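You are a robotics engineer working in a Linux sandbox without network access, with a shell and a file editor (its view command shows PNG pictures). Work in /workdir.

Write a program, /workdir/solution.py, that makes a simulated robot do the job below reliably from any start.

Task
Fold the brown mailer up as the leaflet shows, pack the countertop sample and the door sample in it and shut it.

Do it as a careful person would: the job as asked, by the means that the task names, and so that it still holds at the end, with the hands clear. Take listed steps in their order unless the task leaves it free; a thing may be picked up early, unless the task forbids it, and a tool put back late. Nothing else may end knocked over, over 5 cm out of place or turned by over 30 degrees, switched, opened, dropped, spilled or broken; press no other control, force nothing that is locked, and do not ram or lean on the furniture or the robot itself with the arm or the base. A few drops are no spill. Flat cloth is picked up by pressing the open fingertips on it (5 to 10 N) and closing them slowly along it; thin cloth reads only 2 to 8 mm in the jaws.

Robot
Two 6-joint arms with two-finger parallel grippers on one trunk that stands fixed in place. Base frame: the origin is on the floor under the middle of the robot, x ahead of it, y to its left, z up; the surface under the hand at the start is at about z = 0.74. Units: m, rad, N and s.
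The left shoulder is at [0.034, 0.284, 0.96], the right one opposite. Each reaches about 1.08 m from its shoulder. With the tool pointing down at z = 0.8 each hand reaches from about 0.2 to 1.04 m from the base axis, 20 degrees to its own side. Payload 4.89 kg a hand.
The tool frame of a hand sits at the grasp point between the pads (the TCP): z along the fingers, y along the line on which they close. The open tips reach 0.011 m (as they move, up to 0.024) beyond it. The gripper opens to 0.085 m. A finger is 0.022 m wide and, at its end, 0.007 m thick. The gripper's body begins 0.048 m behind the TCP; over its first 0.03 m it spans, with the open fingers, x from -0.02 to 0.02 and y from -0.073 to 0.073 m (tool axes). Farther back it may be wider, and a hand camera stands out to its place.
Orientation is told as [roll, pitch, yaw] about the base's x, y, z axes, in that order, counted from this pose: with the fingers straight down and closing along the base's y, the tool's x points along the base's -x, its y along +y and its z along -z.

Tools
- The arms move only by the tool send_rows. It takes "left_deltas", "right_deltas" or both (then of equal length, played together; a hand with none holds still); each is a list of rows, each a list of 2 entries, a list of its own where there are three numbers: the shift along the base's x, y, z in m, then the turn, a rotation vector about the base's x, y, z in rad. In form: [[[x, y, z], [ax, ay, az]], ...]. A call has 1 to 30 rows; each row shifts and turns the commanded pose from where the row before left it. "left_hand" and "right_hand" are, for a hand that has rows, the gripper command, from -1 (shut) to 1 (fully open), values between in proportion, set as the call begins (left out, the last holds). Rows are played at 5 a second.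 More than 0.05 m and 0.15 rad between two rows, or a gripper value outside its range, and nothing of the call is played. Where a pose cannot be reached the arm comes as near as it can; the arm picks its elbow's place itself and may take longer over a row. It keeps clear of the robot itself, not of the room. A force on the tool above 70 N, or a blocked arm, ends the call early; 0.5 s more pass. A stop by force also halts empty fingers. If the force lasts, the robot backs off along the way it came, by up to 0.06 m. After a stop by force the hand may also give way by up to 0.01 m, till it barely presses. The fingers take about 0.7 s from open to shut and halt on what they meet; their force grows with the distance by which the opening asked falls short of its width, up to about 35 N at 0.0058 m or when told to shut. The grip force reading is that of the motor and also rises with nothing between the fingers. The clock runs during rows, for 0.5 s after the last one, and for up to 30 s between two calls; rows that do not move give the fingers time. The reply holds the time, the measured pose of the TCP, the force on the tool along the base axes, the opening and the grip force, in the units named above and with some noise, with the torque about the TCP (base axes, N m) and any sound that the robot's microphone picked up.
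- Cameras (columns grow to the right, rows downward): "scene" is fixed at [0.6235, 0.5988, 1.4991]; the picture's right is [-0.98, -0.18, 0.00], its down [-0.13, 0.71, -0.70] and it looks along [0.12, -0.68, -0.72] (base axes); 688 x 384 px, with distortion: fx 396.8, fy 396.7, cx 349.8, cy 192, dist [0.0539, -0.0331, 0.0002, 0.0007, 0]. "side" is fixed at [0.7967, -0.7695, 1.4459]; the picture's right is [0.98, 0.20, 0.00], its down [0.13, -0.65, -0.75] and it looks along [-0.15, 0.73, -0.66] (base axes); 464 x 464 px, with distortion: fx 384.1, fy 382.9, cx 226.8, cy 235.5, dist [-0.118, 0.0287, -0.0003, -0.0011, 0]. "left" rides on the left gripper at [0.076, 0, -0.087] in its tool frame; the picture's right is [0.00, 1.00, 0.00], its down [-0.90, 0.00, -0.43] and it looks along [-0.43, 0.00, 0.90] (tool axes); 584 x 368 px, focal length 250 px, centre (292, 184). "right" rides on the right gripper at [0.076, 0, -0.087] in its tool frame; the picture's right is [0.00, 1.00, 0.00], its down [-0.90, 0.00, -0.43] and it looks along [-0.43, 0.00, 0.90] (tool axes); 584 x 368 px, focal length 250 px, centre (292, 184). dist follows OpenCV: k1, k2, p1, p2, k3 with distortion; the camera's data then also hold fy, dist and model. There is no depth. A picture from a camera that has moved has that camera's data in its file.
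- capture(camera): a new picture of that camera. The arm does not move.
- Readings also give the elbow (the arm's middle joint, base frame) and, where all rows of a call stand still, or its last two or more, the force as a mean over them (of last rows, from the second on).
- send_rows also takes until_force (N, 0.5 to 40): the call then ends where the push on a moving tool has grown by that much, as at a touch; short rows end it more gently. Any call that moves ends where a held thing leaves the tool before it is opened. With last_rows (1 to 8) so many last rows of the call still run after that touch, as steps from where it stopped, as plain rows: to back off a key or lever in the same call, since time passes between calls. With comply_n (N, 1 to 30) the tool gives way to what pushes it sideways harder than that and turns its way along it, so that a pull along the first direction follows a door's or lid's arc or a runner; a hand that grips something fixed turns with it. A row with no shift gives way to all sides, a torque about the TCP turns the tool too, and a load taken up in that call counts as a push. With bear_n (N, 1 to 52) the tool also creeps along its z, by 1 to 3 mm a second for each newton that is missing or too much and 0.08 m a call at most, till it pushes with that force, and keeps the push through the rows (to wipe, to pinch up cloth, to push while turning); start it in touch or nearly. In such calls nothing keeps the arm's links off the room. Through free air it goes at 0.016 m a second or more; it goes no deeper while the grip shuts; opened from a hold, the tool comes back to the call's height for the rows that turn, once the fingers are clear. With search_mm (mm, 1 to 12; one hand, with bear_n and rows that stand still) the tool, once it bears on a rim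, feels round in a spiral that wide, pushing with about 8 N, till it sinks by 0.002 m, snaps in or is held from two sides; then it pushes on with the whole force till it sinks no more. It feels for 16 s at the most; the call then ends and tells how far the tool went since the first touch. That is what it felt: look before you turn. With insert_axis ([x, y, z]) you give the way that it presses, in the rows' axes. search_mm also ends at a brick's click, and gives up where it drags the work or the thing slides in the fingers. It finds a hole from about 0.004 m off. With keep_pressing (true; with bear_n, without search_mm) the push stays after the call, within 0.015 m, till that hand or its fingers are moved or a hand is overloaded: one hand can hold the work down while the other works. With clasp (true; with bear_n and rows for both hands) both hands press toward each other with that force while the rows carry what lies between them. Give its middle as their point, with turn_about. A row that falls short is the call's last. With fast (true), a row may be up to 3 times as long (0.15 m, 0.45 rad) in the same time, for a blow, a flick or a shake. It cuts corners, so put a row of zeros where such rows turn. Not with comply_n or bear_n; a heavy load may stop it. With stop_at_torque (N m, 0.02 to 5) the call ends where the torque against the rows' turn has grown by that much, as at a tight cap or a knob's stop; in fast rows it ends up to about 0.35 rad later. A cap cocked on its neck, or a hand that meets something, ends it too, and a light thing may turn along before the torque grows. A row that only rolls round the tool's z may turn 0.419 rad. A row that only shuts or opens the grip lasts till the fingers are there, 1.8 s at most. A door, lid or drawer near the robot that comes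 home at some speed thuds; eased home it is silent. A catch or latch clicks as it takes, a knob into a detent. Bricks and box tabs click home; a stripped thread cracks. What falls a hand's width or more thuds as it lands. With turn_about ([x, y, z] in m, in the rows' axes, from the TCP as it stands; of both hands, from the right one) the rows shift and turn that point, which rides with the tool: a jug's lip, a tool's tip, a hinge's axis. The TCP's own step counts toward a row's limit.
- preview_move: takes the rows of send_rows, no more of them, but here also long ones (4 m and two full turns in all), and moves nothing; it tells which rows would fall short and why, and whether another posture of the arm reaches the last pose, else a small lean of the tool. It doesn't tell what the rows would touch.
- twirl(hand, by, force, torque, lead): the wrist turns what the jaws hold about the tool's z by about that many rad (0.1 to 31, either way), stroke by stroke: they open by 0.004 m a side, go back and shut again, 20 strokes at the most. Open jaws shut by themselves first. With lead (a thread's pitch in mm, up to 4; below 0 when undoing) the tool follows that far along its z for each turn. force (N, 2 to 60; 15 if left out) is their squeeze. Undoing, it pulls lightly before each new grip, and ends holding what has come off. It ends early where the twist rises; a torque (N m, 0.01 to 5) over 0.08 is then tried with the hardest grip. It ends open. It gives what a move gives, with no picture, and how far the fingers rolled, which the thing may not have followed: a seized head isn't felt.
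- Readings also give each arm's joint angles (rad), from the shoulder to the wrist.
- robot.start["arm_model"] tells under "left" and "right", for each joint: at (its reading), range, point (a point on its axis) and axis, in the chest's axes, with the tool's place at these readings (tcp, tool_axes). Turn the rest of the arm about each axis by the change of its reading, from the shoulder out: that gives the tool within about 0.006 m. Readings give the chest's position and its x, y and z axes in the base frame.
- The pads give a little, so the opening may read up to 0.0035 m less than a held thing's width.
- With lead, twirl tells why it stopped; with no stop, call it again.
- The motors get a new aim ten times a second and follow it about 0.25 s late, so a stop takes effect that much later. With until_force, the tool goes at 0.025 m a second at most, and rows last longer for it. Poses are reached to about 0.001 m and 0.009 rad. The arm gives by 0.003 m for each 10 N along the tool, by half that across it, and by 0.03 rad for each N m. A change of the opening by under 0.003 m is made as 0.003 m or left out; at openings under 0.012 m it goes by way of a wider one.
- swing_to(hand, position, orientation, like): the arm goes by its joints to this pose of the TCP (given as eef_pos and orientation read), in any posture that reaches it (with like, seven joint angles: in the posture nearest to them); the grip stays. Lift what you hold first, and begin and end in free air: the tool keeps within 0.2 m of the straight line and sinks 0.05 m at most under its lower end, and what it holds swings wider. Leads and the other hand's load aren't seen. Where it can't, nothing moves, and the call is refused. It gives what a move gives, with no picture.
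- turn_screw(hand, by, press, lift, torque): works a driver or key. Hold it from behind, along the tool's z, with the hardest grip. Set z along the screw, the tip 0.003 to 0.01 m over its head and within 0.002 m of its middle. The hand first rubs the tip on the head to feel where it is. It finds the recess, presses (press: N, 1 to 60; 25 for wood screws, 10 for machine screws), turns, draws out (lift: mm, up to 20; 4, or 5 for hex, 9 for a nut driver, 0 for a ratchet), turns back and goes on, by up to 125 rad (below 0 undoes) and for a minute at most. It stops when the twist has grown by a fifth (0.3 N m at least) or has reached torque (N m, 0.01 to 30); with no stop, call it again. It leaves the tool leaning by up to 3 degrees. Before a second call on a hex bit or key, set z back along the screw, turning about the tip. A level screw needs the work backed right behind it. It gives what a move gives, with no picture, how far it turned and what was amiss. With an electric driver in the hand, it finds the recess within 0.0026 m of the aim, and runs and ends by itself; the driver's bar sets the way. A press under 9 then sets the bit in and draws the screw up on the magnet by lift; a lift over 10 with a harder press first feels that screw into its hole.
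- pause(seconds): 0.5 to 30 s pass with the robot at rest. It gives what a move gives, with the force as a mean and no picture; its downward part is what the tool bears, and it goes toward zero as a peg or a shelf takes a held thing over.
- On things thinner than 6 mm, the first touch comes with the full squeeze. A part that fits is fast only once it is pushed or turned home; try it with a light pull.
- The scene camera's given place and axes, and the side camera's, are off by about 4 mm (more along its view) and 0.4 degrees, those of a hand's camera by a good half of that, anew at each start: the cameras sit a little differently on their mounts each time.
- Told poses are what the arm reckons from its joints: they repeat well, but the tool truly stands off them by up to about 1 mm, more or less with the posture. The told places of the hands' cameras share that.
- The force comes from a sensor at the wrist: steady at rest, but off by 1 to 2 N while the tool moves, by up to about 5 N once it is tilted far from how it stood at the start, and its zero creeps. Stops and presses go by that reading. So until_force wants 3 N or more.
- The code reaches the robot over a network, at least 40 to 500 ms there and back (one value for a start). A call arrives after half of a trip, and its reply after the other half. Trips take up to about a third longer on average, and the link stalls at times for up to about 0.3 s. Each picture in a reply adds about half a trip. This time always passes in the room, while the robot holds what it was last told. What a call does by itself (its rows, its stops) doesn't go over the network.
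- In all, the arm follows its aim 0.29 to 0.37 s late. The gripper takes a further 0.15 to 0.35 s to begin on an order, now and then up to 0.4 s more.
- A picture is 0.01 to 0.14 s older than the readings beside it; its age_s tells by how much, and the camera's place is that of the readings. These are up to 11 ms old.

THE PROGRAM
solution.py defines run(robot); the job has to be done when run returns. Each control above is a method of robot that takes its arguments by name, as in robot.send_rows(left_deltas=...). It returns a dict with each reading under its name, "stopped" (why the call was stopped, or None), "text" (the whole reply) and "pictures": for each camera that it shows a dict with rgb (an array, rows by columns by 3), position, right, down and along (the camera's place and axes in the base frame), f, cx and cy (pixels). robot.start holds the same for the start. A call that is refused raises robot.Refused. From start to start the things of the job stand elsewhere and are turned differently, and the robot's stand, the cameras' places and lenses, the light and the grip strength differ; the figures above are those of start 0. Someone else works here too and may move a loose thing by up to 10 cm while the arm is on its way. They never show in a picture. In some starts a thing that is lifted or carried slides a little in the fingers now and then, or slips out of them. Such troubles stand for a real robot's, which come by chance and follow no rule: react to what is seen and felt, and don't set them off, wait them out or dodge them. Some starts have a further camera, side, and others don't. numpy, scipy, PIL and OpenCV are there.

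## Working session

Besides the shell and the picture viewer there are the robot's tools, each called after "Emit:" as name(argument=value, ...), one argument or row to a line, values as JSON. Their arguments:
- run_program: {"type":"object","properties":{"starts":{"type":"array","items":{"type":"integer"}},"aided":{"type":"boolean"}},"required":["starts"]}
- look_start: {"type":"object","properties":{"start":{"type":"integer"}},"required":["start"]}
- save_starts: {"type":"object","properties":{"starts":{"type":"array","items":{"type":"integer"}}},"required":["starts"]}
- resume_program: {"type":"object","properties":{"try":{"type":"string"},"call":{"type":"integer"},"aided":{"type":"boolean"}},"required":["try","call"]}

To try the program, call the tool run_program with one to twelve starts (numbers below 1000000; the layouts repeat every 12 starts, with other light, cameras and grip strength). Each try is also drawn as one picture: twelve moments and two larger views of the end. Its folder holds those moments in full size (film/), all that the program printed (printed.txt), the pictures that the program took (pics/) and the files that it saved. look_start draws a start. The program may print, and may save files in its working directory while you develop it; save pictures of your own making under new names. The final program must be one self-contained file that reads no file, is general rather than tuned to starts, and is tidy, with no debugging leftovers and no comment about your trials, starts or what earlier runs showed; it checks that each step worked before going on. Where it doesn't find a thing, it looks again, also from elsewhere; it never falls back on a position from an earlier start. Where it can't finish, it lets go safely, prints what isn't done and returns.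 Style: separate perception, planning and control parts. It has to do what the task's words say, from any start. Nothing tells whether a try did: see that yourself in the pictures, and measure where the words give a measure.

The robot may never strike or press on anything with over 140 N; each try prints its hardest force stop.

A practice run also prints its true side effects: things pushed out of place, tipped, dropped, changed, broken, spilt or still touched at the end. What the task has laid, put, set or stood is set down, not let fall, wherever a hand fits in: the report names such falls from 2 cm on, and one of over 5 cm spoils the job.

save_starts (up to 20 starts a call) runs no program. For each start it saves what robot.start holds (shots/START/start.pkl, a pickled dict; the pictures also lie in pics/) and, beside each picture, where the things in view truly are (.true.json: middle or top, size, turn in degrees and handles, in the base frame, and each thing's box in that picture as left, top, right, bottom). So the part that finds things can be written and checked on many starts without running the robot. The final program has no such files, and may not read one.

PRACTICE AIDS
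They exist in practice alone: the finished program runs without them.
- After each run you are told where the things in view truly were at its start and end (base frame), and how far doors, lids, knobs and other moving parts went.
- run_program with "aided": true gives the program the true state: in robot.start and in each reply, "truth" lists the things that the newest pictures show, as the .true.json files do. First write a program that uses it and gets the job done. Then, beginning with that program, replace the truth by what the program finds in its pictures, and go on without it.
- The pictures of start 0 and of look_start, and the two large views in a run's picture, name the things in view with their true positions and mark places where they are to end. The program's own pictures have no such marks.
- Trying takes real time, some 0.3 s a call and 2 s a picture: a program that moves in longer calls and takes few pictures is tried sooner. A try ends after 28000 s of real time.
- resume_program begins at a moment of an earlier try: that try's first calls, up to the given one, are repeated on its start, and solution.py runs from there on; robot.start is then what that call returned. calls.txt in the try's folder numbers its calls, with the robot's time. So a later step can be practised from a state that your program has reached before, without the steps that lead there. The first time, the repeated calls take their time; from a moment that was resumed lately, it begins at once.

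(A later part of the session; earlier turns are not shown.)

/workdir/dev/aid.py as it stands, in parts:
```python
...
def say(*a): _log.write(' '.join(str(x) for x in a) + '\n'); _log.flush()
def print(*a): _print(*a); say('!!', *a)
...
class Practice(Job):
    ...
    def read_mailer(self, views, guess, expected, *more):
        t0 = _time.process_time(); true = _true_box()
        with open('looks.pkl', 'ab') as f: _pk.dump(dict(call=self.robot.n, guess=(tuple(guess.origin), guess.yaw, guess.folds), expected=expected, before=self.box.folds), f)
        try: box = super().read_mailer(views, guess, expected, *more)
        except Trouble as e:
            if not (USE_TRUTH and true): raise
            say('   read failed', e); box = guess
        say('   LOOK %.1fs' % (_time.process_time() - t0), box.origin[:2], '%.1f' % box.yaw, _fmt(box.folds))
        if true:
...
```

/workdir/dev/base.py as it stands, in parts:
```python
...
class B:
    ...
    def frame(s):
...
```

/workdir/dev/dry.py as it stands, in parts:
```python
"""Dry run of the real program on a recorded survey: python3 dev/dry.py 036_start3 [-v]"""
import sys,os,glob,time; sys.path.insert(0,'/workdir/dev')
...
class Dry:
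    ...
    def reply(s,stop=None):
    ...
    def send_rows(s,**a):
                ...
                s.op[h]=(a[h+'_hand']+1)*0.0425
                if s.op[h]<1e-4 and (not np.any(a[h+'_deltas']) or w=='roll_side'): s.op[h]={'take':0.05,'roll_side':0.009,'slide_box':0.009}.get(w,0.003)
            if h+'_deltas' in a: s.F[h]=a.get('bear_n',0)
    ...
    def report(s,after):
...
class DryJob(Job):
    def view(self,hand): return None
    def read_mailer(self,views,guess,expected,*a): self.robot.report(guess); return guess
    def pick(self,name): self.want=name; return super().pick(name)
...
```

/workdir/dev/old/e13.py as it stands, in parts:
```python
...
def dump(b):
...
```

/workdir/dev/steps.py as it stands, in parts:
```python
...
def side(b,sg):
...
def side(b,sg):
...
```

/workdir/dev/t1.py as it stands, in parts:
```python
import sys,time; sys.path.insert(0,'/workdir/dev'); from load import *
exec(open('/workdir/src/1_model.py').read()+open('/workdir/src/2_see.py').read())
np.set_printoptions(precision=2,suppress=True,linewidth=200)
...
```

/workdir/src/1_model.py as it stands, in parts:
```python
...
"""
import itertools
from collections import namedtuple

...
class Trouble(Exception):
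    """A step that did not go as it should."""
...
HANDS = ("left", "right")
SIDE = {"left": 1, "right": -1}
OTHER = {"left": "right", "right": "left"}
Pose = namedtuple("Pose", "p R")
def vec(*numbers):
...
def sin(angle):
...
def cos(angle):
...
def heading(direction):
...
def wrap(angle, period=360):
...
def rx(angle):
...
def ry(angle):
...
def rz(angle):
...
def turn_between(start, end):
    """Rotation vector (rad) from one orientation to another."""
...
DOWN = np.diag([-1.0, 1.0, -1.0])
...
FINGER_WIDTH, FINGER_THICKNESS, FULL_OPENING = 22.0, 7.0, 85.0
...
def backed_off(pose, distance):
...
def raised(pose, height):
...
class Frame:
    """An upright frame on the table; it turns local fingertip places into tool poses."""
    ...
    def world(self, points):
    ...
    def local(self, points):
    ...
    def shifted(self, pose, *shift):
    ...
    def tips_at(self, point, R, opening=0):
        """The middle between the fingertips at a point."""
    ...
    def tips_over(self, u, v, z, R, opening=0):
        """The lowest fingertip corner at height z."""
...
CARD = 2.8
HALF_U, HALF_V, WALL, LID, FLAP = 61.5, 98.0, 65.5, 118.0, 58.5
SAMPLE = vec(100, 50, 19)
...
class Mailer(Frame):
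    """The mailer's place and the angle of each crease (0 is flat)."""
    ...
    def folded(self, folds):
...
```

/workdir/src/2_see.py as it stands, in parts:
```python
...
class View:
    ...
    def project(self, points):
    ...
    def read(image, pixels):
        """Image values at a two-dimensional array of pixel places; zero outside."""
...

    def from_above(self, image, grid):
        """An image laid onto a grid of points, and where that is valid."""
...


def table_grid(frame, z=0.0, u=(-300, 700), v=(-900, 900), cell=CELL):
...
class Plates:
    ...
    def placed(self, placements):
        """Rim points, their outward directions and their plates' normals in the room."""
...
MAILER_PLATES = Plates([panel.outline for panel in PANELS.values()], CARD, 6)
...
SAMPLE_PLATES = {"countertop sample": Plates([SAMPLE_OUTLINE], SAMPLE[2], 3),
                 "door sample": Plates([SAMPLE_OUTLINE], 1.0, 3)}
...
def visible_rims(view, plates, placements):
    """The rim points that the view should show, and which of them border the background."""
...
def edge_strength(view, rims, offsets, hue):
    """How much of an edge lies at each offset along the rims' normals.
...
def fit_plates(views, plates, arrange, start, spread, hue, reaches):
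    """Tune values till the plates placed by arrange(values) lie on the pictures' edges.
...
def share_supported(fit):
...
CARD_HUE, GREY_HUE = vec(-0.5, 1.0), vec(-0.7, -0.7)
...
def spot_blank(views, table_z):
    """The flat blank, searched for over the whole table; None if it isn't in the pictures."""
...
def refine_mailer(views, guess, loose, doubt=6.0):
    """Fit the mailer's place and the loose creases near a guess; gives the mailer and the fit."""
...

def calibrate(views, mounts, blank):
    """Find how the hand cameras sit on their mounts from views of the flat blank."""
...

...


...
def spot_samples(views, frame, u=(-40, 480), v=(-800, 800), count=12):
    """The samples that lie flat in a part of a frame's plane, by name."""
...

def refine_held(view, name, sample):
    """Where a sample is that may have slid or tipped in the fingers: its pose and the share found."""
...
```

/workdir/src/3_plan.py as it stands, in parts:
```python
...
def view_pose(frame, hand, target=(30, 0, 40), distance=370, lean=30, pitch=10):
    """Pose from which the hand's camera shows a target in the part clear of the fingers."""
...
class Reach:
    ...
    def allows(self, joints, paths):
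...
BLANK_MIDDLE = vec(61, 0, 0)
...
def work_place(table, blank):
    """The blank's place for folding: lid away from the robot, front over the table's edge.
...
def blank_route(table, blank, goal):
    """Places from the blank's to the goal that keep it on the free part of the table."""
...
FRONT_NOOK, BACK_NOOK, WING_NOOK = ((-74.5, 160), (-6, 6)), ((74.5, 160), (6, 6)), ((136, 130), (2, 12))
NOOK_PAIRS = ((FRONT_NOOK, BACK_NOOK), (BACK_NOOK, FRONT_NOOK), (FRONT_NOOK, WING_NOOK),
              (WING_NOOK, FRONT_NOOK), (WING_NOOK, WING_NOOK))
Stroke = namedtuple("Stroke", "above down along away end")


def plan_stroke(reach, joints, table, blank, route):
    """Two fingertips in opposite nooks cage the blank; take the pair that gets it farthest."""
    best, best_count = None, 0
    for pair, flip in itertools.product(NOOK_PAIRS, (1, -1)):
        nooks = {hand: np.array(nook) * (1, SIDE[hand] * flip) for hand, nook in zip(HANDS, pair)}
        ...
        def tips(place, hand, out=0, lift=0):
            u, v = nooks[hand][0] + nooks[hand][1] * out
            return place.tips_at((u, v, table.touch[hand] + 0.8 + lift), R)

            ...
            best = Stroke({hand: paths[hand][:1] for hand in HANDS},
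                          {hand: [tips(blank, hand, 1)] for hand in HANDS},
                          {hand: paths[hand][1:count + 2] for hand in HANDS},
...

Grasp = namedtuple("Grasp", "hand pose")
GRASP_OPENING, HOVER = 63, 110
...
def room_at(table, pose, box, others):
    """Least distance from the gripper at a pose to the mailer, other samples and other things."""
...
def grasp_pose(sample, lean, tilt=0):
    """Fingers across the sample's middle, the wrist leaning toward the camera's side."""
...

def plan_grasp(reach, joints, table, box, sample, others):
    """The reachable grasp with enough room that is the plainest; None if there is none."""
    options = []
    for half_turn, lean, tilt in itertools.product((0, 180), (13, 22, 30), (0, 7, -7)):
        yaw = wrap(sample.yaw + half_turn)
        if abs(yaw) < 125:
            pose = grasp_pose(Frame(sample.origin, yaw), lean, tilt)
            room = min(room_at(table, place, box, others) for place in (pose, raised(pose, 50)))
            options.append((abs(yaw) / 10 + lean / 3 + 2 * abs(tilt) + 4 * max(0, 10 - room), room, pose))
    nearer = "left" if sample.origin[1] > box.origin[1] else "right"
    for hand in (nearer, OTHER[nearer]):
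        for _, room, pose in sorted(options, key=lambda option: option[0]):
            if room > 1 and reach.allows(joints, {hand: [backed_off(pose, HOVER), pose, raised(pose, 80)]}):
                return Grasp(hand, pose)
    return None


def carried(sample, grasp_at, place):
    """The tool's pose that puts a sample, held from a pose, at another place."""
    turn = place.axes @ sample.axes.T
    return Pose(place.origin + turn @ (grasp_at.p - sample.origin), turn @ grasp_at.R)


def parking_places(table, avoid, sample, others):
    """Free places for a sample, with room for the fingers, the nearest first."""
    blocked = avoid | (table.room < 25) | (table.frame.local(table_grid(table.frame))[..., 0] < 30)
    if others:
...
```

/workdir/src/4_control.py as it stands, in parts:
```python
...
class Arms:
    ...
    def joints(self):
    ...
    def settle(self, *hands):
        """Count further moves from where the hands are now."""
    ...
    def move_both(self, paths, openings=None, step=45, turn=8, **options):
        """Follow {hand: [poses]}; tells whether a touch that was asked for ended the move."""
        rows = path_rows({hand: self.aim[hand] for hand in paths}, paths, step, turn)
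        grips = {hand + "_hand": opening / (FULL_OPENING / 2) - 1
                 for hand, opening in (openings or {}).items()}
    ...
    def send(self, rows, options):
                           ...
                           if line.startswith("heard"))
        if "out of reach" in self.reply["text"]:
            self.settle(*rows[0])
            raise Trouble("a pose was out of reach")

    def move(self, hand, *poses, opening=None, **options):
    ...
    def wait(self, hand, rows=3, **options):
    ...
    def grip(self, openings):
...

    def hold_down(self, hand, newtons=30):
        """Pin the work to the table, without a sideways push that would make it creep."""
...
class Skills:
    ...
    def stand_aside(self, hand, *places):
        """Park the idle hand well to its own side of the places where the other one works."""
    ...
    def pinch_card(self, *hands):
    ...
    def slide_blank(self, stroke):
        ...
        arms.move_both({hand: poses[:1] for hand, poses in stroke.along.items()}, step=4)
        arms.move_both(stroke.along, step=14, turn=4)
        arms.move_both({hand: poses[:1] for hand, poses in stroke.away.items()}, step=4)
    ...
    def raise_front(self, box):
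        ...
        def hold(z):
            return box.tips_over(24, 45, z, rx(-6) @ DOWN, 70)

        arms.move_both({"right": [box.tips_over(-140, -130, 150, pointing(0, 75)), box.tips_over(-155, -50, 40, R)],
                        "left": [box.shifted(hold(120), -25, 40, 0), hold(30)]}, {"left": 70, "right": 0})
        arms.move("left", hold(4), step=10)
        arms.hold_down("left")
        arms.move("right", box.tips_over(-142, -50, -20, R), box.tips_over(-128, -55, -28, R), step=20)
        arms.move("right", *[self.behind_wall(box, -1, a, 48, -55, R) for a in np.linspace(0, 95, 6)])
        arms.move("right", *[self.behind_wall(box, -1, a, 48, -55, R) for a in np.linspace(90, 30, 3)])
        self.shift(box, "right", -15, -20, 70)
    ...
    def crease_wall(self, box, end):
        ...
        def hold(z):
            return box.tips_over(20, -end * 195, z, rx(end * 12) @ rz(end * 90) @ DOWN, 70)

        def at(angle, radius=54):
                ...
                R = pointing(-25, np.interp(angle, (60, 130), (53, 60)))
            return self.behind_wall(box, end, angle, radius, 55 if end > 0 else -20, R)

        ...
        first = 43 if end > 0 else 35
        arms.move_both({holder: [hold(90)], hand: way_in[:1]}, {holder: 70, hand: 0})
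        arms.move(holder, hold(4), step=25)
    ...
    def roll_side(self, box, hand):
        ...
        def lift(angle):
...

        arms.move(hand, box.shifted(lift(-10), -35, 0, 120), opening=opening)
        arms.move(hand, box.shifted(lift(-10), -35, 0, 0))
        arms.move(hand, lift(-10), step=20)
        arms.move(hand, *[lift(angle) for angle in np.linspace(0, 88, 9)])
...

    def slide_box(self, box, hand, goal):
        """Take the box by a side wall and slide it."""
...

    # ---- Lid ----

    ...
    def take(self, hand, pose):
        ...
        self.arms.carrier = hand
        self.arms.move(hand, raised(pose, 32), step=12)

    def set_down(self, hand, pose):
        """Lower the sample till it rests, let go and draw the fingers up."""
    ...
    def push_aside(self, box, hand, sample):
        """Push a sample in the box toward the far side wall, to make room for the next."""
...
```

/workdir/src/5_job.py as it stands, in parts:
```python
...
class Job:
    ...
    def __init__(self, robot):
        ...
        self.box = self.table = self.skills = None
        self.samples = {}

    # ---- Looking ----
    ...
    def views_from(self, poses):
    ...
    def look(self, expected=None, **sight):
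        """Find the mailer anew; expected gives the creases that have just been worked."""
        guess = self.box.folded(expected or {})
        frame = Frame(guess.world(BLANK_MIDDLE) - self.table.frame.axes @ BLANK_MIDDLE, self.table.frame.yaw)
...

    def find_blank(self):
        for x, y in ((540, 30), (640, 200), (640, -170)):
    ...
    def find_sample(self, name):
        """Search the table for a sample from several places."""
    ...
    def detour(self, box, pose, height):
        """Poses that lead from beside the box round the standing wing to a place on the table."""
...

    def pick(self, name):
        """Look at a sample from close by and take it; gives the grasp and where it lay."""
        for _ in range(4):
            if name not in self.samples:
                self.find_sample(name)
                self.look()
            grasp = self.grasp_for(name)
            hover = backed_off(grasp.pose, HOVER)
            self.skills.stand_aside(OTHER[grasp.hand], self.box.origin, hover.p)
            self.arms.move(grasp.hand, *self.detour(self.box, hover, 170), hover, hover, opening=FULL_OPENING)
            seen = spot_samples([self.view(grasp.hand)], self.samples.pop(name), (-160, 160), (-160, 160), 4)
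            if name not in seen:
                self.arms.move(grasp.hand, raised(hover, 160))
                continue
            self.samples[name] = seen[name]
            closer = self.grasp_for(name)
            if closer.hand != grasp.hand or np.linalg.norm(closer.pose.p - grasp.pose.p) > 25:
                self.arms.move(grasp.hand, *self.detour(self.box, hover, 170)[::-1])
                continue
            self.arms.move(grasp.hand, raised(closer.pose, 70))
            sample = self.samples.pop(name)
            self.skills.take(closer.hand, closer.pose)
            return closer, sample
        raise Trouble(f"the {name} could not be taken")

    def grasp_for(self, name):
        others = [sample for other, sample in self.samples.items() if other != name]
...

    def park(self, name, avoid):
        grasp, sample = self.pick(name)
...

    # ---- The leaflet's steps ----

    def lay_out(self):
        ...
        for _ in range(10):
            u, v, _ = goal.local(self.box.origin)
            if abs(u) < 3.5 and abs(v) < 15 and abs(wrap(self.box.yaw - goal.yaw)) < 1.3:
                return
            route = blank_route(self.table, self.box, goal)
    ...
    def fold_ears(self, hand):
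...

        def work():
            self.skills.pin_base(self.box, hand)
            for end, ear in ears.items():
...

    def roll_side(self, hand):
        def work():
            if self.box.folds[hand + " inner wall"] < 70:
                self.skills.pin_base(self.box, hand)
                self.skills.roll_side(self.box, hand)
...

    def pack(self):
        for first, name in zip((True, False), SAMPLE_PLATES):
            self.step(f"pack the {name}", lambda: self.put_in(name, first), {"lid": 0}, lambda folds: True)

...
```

```bash
cd /workdir; python3 - <<'EOF'
import re
def sub(path,pairs):
    s=open(path).read()
    for a,b in pairs:
        if isinstance(a,tuple):
            i=s.index(a[0]); j=s.index(a[1],i) if a[1] else len(s); s=s[:i]+b+s[j:]
        else:
            assert s.count(a)==1,(path,a,s.count(a)); s=s.replace(a,b)
    open(path,'w').write(s)
open('dev/ed.py','w').write('''def sub(path,pairs):
    s=open(path).read()
    for a,b in pairs:
        if isinstance(a,tuple):
            i=s.index(a[0]); j=s.index(a[1],i) if a[1] else len(s); s=s[:i]+b+s[j:]
        else:
            assert s.count(a)==1,(path,a,s.count(a)); s=s.replace(a,b)
    open(path,'w').write(s)
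''')
sub('src/2_see.py',[
("import", "import") if False else ('''    def from_above(self, image, grid):''','''    def through(self, corners):
        """The same view, but only what shows through a window with these corners."""
        window, part = np.zeros_like(self.usable), copy.copy(self)
        cv2.fillConvexPoly(window, self.project(corners).astype(np.int32), 1)
        part.usable = self.usable * window
        return part

    def from_above(self, image, grid):'''),
('''def calibrate(views, mounts, blank):''','''def edge_score(views, mailer):
    """How well the mailer's rims lie on edges: each rim point counts for or against."""
    placements, score = list(mailer.placements().values()), 0
    for view in views:
        rims = visible_rims(view, MAILER_PLATES, placements)
        if len(rims.index):
            strength = edge_strength(view, rims, np.arange(-2, 2.1), CARD_HUE).max(1)
            score += (np.minimum(strength, 0.9) - 0.55).sum()
    return score


def likely_places(views, mailer, count=4):
    """Places within a hand's width at which the mailer's outline borders on card colour."""
    placements = list(mailer.placements().values())
    points = mailer.local(MAILER_PLATES.placed(placements)[0])
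    shifts, turns = table_grid(mailer, 0, (-130, 131), (-130, 131), 10), np.arange(-36, 37, 6)
    scores = np.zeros((len(turns), *shifts.shape[:2]))
    for view in views:
        rims = visible_rims(view, MAILER_PLATES, placements)
        cue = cv2.GaussianBlur((view.chroma @ CARD_HUE).astype(np.float32), (0, 0), 3)
        for k, turn in enumerate(turns if rims.outer.any() else ()):
            moved = points[rims.index[rims.outer]] @ rz(mailer.yaw + turn).T + shifts.reshape(-1, 1, 3)
            pixels, across = view.project(moved), rims.normals[rims.outer] * 6
            valid = view.read(view.usable, pixels - across) * view.read(view.usable, pixels + across)
            step = view.read(cue, pixels - across) - view.read(cue, pixels + across)
            scores[k] += (np.clip(step, -0.15, 0.15) * valid).sum(1).reshape(shifts.shape[:2])
    peaks = map(tuple, np.argwhere(scores == ndimage.maximum_filter(scores, 5)))
    return [Mailer(shifts[peak[1:]], mailer.yaw + turns[peak[0]], mailer.folds)
            for peak in sorted(peaks, key=lambda peak: -scores[peak])[:count]]


def read_mailer(views, before, expected):
    """The mailer after work on some creases, whether or not they went as expected."""
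    loose = {name: 8 if name in expected else 2 for name, angle in before.folds.items()
             if name in expected or abs(angle) > 5}

    def best_of(guesses):
        return max((refine_mailer(views, guess, loose) for guess in guesses),
                   key=lambda found: edge_score(views, found[0]))

    guesses = [before.folded(expected), before]
    mailer, fit = best_of(guesses)
    if share_supported(fit) < 0.62:
        mailer, fit = best_of([mailer] + [place for guess in guesses for place in likely_places(views, guess)])
    for name in (name for name in PANELS if name in expected):
        low, high = sorted((before.folds[name], expected[name]))
        rival = max((mailer.folded({name: angle}) for angle in np.arange(low - 20, high + 30, 4)),
                    key=lambda trial: edge_score(views, trial))
        if abs(rival.folds[name] - mailer.folds[name]) > 6:
            mailer, fit = best_of([mailer, rival])
    return mailer, fit


def calibrate(views, mounts, blank):'''),
(('def refine_held(view, name, sample):',None),'''def samples_inside(views, box):
    """The samples that lie flat on the box's floor."""
    rim = box.world([(u * (HALF_U - 2), v * (HALF_V - 10), WALL) for u, v in ((-1, -1), (1, -1), (1, 1), (-1, 1))])
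    return spot_samples([view.through(rim) for view in views], Frame(box.world((0, 0, CARD)), box.yaw),
                        (-100, 100), (-130, 130), 6)


def refine_held(view, name, tool, held):
    """A sample's pose in the tool's frame; it may have slid or tipped between the pads."""
    plates = SAMPLE_PLATES[name]

    def pose(values):
        return Pose(held.p + held.R @ vec(values[0], 0, values[1]), held.R @ ry(values[2]))

    def arrange(values):
        place, R = pose(values)
        return [(tool.R @ R, tool.p + tool.R @ (place + R[:, 2] * (SAMPLE[2] - plates.thickness)))]

    fit = max((fit_plates([view], plates, arrange, vec(shift, 0, 0), vec(8, 4, 6), GREY_HUE, (16, 10, 6, 4))
               for shift in (0, -12, 12)), key=lambda fit: fit.support[0, 0])
    return pose(fit.values), share_supported(fit)

''')])
sub('src/1_model.py',[("import itertools\n","import copy\nimport itertools\n")])
sub('src/3_plan.py',[
(('NOOK_PAIRS = (','Stroke = '),'''CAGES = ((FRONT_NOOK, BACK_NOOK), (BACK_NOOK, FRONT_NOOK), (FRONT_NOOK, WING_NOOK),
         (WING_NOOK, FRONT_NOOK), (WING_NOOK, WING_NOOK))
'''),
(('def plan_stroke(','    best, best_count'),'''def off_place(goal, box):
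    """The mailer's offset from a goal: along u, along v and its turn."""
    return vec(*goal.local(box.origin)[:2], wrap(box.yaw - goal.yaw))


def plan_slide(reach, joints, table, blank, goal):
    """The next stroke toward the goal.

    A cage has some play, so it stops a little short; the rest is a straight push from one side.
    """
    offset = off_place(goal, blank)
    if (np.abs(offset) < (45, 20, 7)).all():
        route = [Mailer(goal.world((0, offset[1], 0)), goal.yaw)]
        pairs = [(BACK_NOOK if offset[0] > 0 else FRONT_NOOK,) * 2]
    else:
        route, pairs = blank_route(table, blank, Mailer(goal.world((10, 0, 0)), goal.yaw)), CAGES
    return plan_stroke(reach, joints, table, blank, route, pairs)


def plan_stroke(reach, joints, table, blank, route, pairs):
    """Two fingertips in nooks take the blank along; choose the pair that gets it farthest."""
'''),
("itertools.product(NOOK_PAIRS, (1, -1))","itertools.product(pairs, (1, -1))"),
("table.touch[hand] + 0.8 + lift","table.touch[hand] - 1.5 + lift"),
("{hand: [tips(blank, hand, 1)] for hand in HANDS},","{hand: [tips(blank, hand, 1, 2)] for hand in HANDS},"),
('Grasp = namedtuple("Grasp", "hand pose")','Grasp = namedtuple("Grasp", "hand pose held")'),
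(("def plan_grasp(","def parking_places("),'''def plan_grasp(reach, joints, table, box, sample, others):
    """The reachable grasp with enough room that is the plainest; None if there is none."""
    options = []
    for half_turn, lean, tilt in itertools.product((0, 180), (13, 22, 30), (0, 7, -7)):
        faced = Frame(sample.origin, wrap(sample.yaw + half_turn))
        if abs(faced.yaw) < 125:
            pose, square = grasp_pose(faced, lean, tilt), grasp_pose(faced, lean)
            held = Pose((faced.origin - square.p) @ square.R, square.R.T @ faced.axes)
            room = min(room_at(table, place, box, others) for place in (pose, raised(pose, 50)))
            cost = abs(faced.yaw) / 10 + lean / 3 + 2 * abs(tilt) + 4 * max(0, 10 - room)
            options.append((cost, room, pose, held))
    nearer = "left" if sample.origin[1] > box.origin[1] + 10 else "right"
    for hand in (nearer, OTHER[nearer]):
        for _, room, pose, held in sorted(options, key=lambda option: option[0]):
            if room > 1 and reach.allows(joints, {hand: [backed_off(pose, HOVER), pose, raised(pose, 80)]}):
                return Grasp(hand, pose, held)
    return None


def carrying(held, place):
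    """The tool's pose that puts a held sample at a place."""
    R = place.axes @ held.R.T
    return Pose(place.origin - R @ held.p, R)


'''),
])
sub('src/4_control.py',[
('''        if "out of reach" in self.reply["text"]:
            self.settle(*rows[0])
            raise Trouble("a pose was out of reach")''','''        for line in self.reply["text"].splitlines():
            if "out of reach" in line:
                self.settle(*rows[0])
                raise Trouble(line)'''),
('''grips = {hand + "_hand": opening / (FULL_OPENING / 2) - 1''','''grips = {hand + "_hand": min(2 * opening / FULL_OPENING - 1, 1)'''),
("def hold_down(self, hand, newtons=30):","def hold_down(self, hand, newtons=35):"),
("arms.move_both(stroke.along, step=14, turn=4)","arms.move_both(stroke.along, step=11, turn=3)"),
('''return box.tips_over(24, 45, z, rx(-6) @ DOWN, 70)''','''return box.tips_over(20, 42, z, DOWN, 80)'''),
('''hold(30)]}, {"left": 70, "right": 0})''','''hold(30)]}, {"left": 80, "right": 0})'''),
("rx(end * 12) @ rz(end * 90) @ DOWN, 70)","rx(end * 12) @ rz(end * 90) @ DOWN, 76)"),
("box.tips_over(20, -end * 195, z,","box.tips_over(12, -end * 192, z,"),
("{holder: 70, hand: 0})","{holder: 76, hand: 0})"),
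("55 if end > 0 else -20, R)","35 if end > 0 else 15, R)"),
('''        arms.move(hand, box.shifted(lift(-10), -35, 0, 120), opening=opening)
        arms.move(hand, box.shifted(lift(-10), -35, 0, 0))
''','''        arms.move(hand, box.shifted(lift(-10), 0, side * 36, 120), opening=opening)
        arms.move(hand, box.shifted(lift(-10), 0, side * 36, 0))
'''),
(("    def slide_box(self, box, hand, goal):","    # ---- Lid ----"),'''    def slide_box(self, box, goal):
        """Take the mailer by its raised front wall and slide it."""
        arms, wall = self.arms, box.folds["front wall"]

        def astride(place, radius):
            return place.tips_at((-HALF_U - radius * cos(wall), 0, CARD / 2 + radius * sin(wall)),
                                 ry(wall - 90) @ rz(90) @ DOWN)

        self.stand_aside("left", box.origin, goal.origin)
        arms.move("right", astride(box, 130), astride(box, 85), opening=36)
        arms.move("right", astride(box, 30), step=25)
        self.pinch_card("right")
        arms.move("right", astride(goal, 30), step=15, turn=3)
        arms.grip({"right": 24})
        arms.move("right", astride(goal, 120))

'''),
("        self.arms.move(hand, raised(pose, 32), step=12)\n","        self.arms.move(hand, raised(pose, 14), step=12)\n"),
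])
sub('src/5_job.py',[
("        self.samples = {}\n","        self.samples, self.packed = {}, {}\n"),
(("        guess = self.box.folded(expected or {})","    def find_blank(self):"),'''        frame = Frame(self.box.world(BLANK_MIDDLE) - self.table.frame.axes @ BLANK_MIDDLE, self.table.frame.yaw)
        views = self.views_from({hand: view_pose(frame, hand, **sight) for hand in HANDS})
        self.box = self.read_mailer(views, self.box, expected or {})
        return views

    def read_mailer(self, views, before, expected):
        box, fit = read_mailer(views, before, expected)
        if share_supported(fit) < 0.62 and max(box.folds.values()) < 20:
            box, fit = spot_blank(views, before.origin[2])
        if share_supported(fit) < 0.5:
            raise Trouble("the mailer is not to be seen")
        return box

'''),
(("    def pick(self, name):","    def grasp_for(self, name):"),'''    def pick(self, name):
        """Look at a sample from close by and take it."""
        for _ in range(4):
            if name not in self.samples:
                self.find_sample(name)
                self.look()
            grasp = self.grasp_for(name)
            hover = backed_off(grasp.pose, HOVER)
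            self.skills.stand_aside(OTHER[grasp.hand], self.box.origin, hover.p)
            self.arms.move(grasp.hand, *self.detour(self.box, hover, 170), hover, hover, opening=FULL_OPENING)
            seen = spot_samples([self.view(grasp.hand)], self.samples.pop(name), (-160, 160), (-160, 160), 4)
            if name not in seen:
                self.arms.move(grasp.hand, raised(hover, 160))
                continue
            self.samples[name] = seen[name]
            closer = self.grasp_for(name)
            if closer.hand != grasp.hand or np.linalg.norm(closer.pose.p - grasp.pose.p) > 25:
                self.arms.move(grasp.hand, *self.detour(self.box, hover, 170)[::-1])
                continue
            self.arms.move(grasp.hand, raised(closer.pose, 70))
            del self.samples[name]
            self.skills.take(closer.hand, closer.pose)
            return closer
        raise Trouble(f"the {name} could not be taken")

'''),
(("    def park(self, name, avoid):","    # ---- The leaflet's steps ----"),'''    def check_hold(self, name, grasp):
        """The grasp as it is now; the sample may have slid in the fingers."""
        self.arms.wait(grasp.hand, 1)
        held, share = refine_held(self.view(grasp.hand), name, self.arms.pose(grasp.hand), grasp.held)
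        print("held", (held.p - grasp.held.p) @ grasp.held.R, np.degrees(turn_between(grasp.held.R, held.R)), round(share, 2))
        return grasp

    def park(self, name, avoid):
        grasp = self.pick(name)
        hand, others = grasp.hand, list(self.samples.values())
        origin = Frame(grasp.pose.p + grasp.pose.R @ grasp.held.p, heading(grasp.pose.R @ grasp.held.R[:, 0]))
        origin.origin[2] = self.table.frame.origin[2]
        for place in parking_places(self.table, avoid, origin, others)[:40]:
            pose = carrying(grasp.held, place)
            if (room_at(self.table, pose, self.box, others) > 5
                    and self.reach.allows(self.arms.joints(), {hand: [raised(pose, 32), pose]})):
                break
        else:
            place, pose = origin, grasp.pose
        way = np.linspace(origin.origin, place.origin)
        height = 32 if any(np.linalg.norm(way - other.origin, axis=1).min() < 120 for other in others) else 14
        self.arms.move(hand, raised(grasp.pose, height), raised(pose, height), step=25)
        self.skills.set_down(hand, carrying(self.check_hold(name, grasp).held, place))
        self.arms.move(hand, raised(pose, 130))
        self.samples[name] = place

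    def put_in(self, name, first):
        grasp = self.pick(name)
        arms, box, hand = self.arms, self.box, grasp.hand
        place = Frame(box.world((3, SIDE[hand] * (-22 if first else 23), CARD)), box.yaw)
        pose = carrying(grasp.held, place)
        _, out = self.detour(box, grasp.pose, grasp.pose.p[2] - box.origin[2] + 32)
        beside = box.shifted(pose, -14, SIDE[hand] * 215 - box.local(pose.p)[1], 30)
        arms.move(hand, raised(grasp.pose, 32), out, beside, step=30)
        grasp = self.check_hold(name, grasp)
        pose = carrying(grasp.held, place)
        arms.move(hand, box.shifted(pose, -14, SIDE[hand] * 175 - box.local(pose.p)[1], 82),
                  box.shifted(pose, -14, 0, 82), raised(pose, 80), step=25)
        grasp = self.check_hold(name, grasp)
        pose = carrying(grasp.held, place)
        arms.move(hand, raised(pose, 78), step=10)
        self.skills.set_down(hand, pose)
        if first:
            self.skills.push_aside(box, hand, place)
        else:
            self.skills.shift(box, hand, -15, 0, 70)

'''),
('''            u, v, _ = goal.local(self.box.origin)
            if abs(u) < 3.5 and abs(v) < 15 and abs(wrap(self.box.yaw - goal.yaw)) < 1.3:
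                return''','''            if (np.abs(off_place(goal, self.box)) < (4, 20, 1.5)).all():
                return'''),
('''                self.look()
                route = blank_route(self.table, self.box, goal)
                stroke = plan_stroke(self.reach, self.arms.joints(), self.table, self.box, route)
''','''                        self.look()
                stroke = plan_slide(self.reach, self.arms.joints(), self.table, self.box, goal)
'''),
('''    def roll_side(self, hand):
        def work():
            if self.box.folds[hand + " inner wall"] < 70:
''','''    def slide_to(self, goal, tolerance):
        def there(_):
            return (np.abs(off_place(goal, self.box)) < tolerance).all()

        def work():
            self.skills.slide_box(self.box, goal)
            self.box = Mailer(goal.origin, goal.yaw, self.box.folds)

        if not there(None):
            self.step("slide the mailer into place", work, {}, there)

    def roll_side(self, hand):
        def work():
            if self.box.folds[hand + " inner wall"] < 70:
                self.slide_to(work_place(self.table, self.box), (5, 25, 2.5))
'''),
(('''        def work():
            self.skills.slide_box(self.box, "right", goal)''','''    def pack(self):'''),'''        self.slide_to(goal, (20, 30, 5))

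'''),
('''            self.step(f"pack the {name}", lambda: self.put_in(name, first), {"lid": 0}, lambda folds: True)''',
'''            self.step(f"pack the {name}", lambda: self.put_in(name, first), {}, lambda folds: True)'''),
])
sub('dev/aid.py',[("with open('looks.pkl', 'ab') as f: _pk.dump(dict(call=self.robot.n, guess=(tuple(guess.origin), guess.yaw, guess.folds), expected=expected, before=self.box.folds), f)",
 "with open('looks.pkl', 'ab') as f: _pk.dump(dict(call=self.robot.n, before=(tuple(guess.origin), guess.yaw, guess.folds), expected=expected), f)"),
 ("say('   read failed', e); box = guess","say('   read failed', e); box = guess.folded(expected)")])
sub('dev/dry.py',[("def read_mailer(self,views,guess,expected,*a): self.robot.report(guess); return guess","def read_mailer(self,views,guess,expected,*a): guess=guess.folded(expected); self.robot.report(guess); return guess\n    def check_hold(self,name,grasp): return grasp"),
 ("'roll_side':0.009,'slide_box':0.009}","'roll_side':0.009}")])
EOF
for s in 3 1 7 10; do echo "--- $s"; python3 dev/dry.py 036_start$s | head -20; done 2>&1 | cut -c1-200;python3 dev/dry.py 036_start3 -v | grep -E "raise_front|crease_wall|roll_side|slide_box"
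```

```text
--- 3
edge [522.   86.1 740. ] 0.0 span (np.float64(-484.0), np.float64(292.0)) goal [545.  -21.9 740. ] {'door sample': (array([ 709.2, -302.8]), 4), 'countertop sample': (array([ 750.6, -195.8]), -36)}
   parked countertop sample [ 842.  -253.9  740. ] 0
   stroke to [555.  -21.9 740. ] 0
   stroke to [545.  -21.9 740. ] 0
raise_back        26s arms   42 lgrip-w3    own   80 body   22 table   16 ik 0.000 dq 0.16  r:Fw=0#32 l:teal=24#33
raise_front       15s arms    8 grip-grip   own   65 body   16 table   34 ik 0.000 dq 0.20  
crease_wall       26s arms  176 grip-grip   own  118 body  197 table    7 ik 0.000 dq 0.22  r:Riw=1#54
put_in             7s arms  123 lgrip-w2    own   97 body  175 table   74 ik 0.000 dq 0.11  r:door=22#176
The mailer is folded, packed and shut.
calls 248 robot time 484 cpu 9
--- 1
edge [570.  235.7 740. ] 0.0 span (np.float64(-444.0), np.float64(348.0)) goal [593.  151.7 740. ] {'countertop sample': (array([718.2, -31.2]), -76), 'door sample': (array([923.8, -29.5]), 76)}
   parked countertop sample [ 750.  -144.3  740. ] 0
   parked door sample [890.  -84.3 740. ] 0
   stroke to [632.3  99.6 740. ] 59
   stroke to [603.  151.7 740. ] 0
   stroke to [593.  151.7 740. ] 0
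raise_front       15s arms    8 grip-grip   own   64 body   57 table   34 ik 0.000 dq 0.18  
crease_wall       26s arms  176 grip-grip   own  117 body  177 table    7 ik 0.000 dq 0.21  r:Riw=1#75
crease_flap       19s arms   62 grip-grip   own   25 body  118 table   73 ik 0.000 dq 0.45  l:Low=6#225 l:Lwt=6#225
tuck_flap          6s arms   52 grip-grip   own   68 body   97 table   87 ik 0.000 dq 0.50  
The mailer is folded, packed and shut.
calls 269 robot time 529 cpu 10
--- 7
edge [522. 280. 740.] 0.0 span (np.float64(-488.0), np.float64(304.0)) goal [545. 152. 740.] {'door sample': (array([848.4,   8.5]), -90), 'countertop sample': (array([ 627.5, -155.6]), 6)}
   parked door sample [782. -80. 740.] 0
   stroke to [555. 152. 740.] 0
   stroke to [545. 152. 740.] 0
raise_front       15s arms    8 grip-grip   own   64 body   36 table   34 ik 0.000 dq 0.18  
crease_wall       26s arms  176 grip-grip   own  117 body  171 table    7 ik 0.000 dq 0.19  r:Riw=1#53
The mailer is folded, packed and shut.
calls 247 robot time 482 cpu 8
--- 10
edge [520.   65.5 740. ] 0.0 span (np.float64(-420.0), np.float64(368.0)) goal [543.  30. 740.] {'door sample': (array([ 571.4, -242.2]), -78), 'countertop sample': (array([ 677. , -220.8]), -12)}
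   parked countertop sample [ 700.  -234.5  740. ] 0
   parked door sample [ 580.  -294.5  740. ] 90
   stroke to [553.  30. 740.] 0
   stroke to [543.  30. 740.] 0
raise_front       15s arms    8 grip-grip   own   64 body   22 table   34 ik 0.000 dq 0.20  
crease_wall       26s arms  176 grip-grip   own  118 body  195 table    7 ik 0.000 dq 0.21  r:Riw=1#66
The mailer is folded, packed and shut.
calls 260 robot time 507 cpu 8
raise_front       15s arms    8 grip-grip   own   65 body   16 table   34 ik 0.000 dq 0.20  
crease_wall       26s arms  176 grip-grip   own  118 body  197 table    7 ik 0.000 dq 0.22  r:Riw=1#54
crease_wall       23s arms   77 grip-grip   own   61 body   46 table   35 ik 0.000 dq 0.17  l:Liw=1#67
roll_side         10s arms   28 grip-grip   own   99 body   45 table   42 ik 0.000 dq 0.20  l:LBe=6#121 l:LFe=3#121
roll_side         14s arms  118 grip-grip   own  100 body  177 table   46 ik 0.000 dq 0.11  l:LBe=0#126 l:LFe=0#126
roll_side         10s arms   28 grip-grip   own   98 body   46 table   42 ik 0.000 dq 0.18  r:RFe=3#145
roll_side         14s arms  118 lgrip-w3    own  100 body  182 table   46 ik 0.000 dq 0.11  r:lid=5#149 r:tuckflap=5#155 r:RBe=0#150 r:RFe=0#150 r:Rlidwg=5#149
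slide_box         11s arms  145 grip-grip   own   94 body  155 table   72 ik 0.000 dq 0.11  r:Fw=0#165 r:Bw=0#166 r:lid=-23#165 r:tuckflap=-23#165 r:Rlidwg=1#166
```

```bash
cd /workdir; python3 - <<'EOF'
exec(open('dev/ed.py').read())
sub('src/4_control.py',[("box.tips_over(20, 42, z, DOWN, 80)","box.tips_over(24, 47, z, DOWN, 80)"),
("box.tips_over(-155, -50, 40, R)","box.tips_over(-155, -62, 40, R)"),
("box.tips_over(-142, -50, -20, R), box.tips_over(-128, -55, -28, R)","box.tips_over(-142, -62, -20, R), box.tips_over(-128, -68, -28, R)"),
("48, -55, R) for a in np.linspace(0, 95, 6)","48, -68, R) for a in np.linspace(0, 95, 6)"),
("48, -55, R) for a in np.linspace(90, 30, 3)","48, -68, R) for a in np.linspace(90, 30, 3)")])
EOF
python3 dev/dry.py 036_start3 -v | grep -E "raise_front"; ./mk truth
```

```text
raise_front       15s arms   25 grip-grip   own   65 body   13 table   34 ik 0.000 dq 0.20  l:Low=4#44
```

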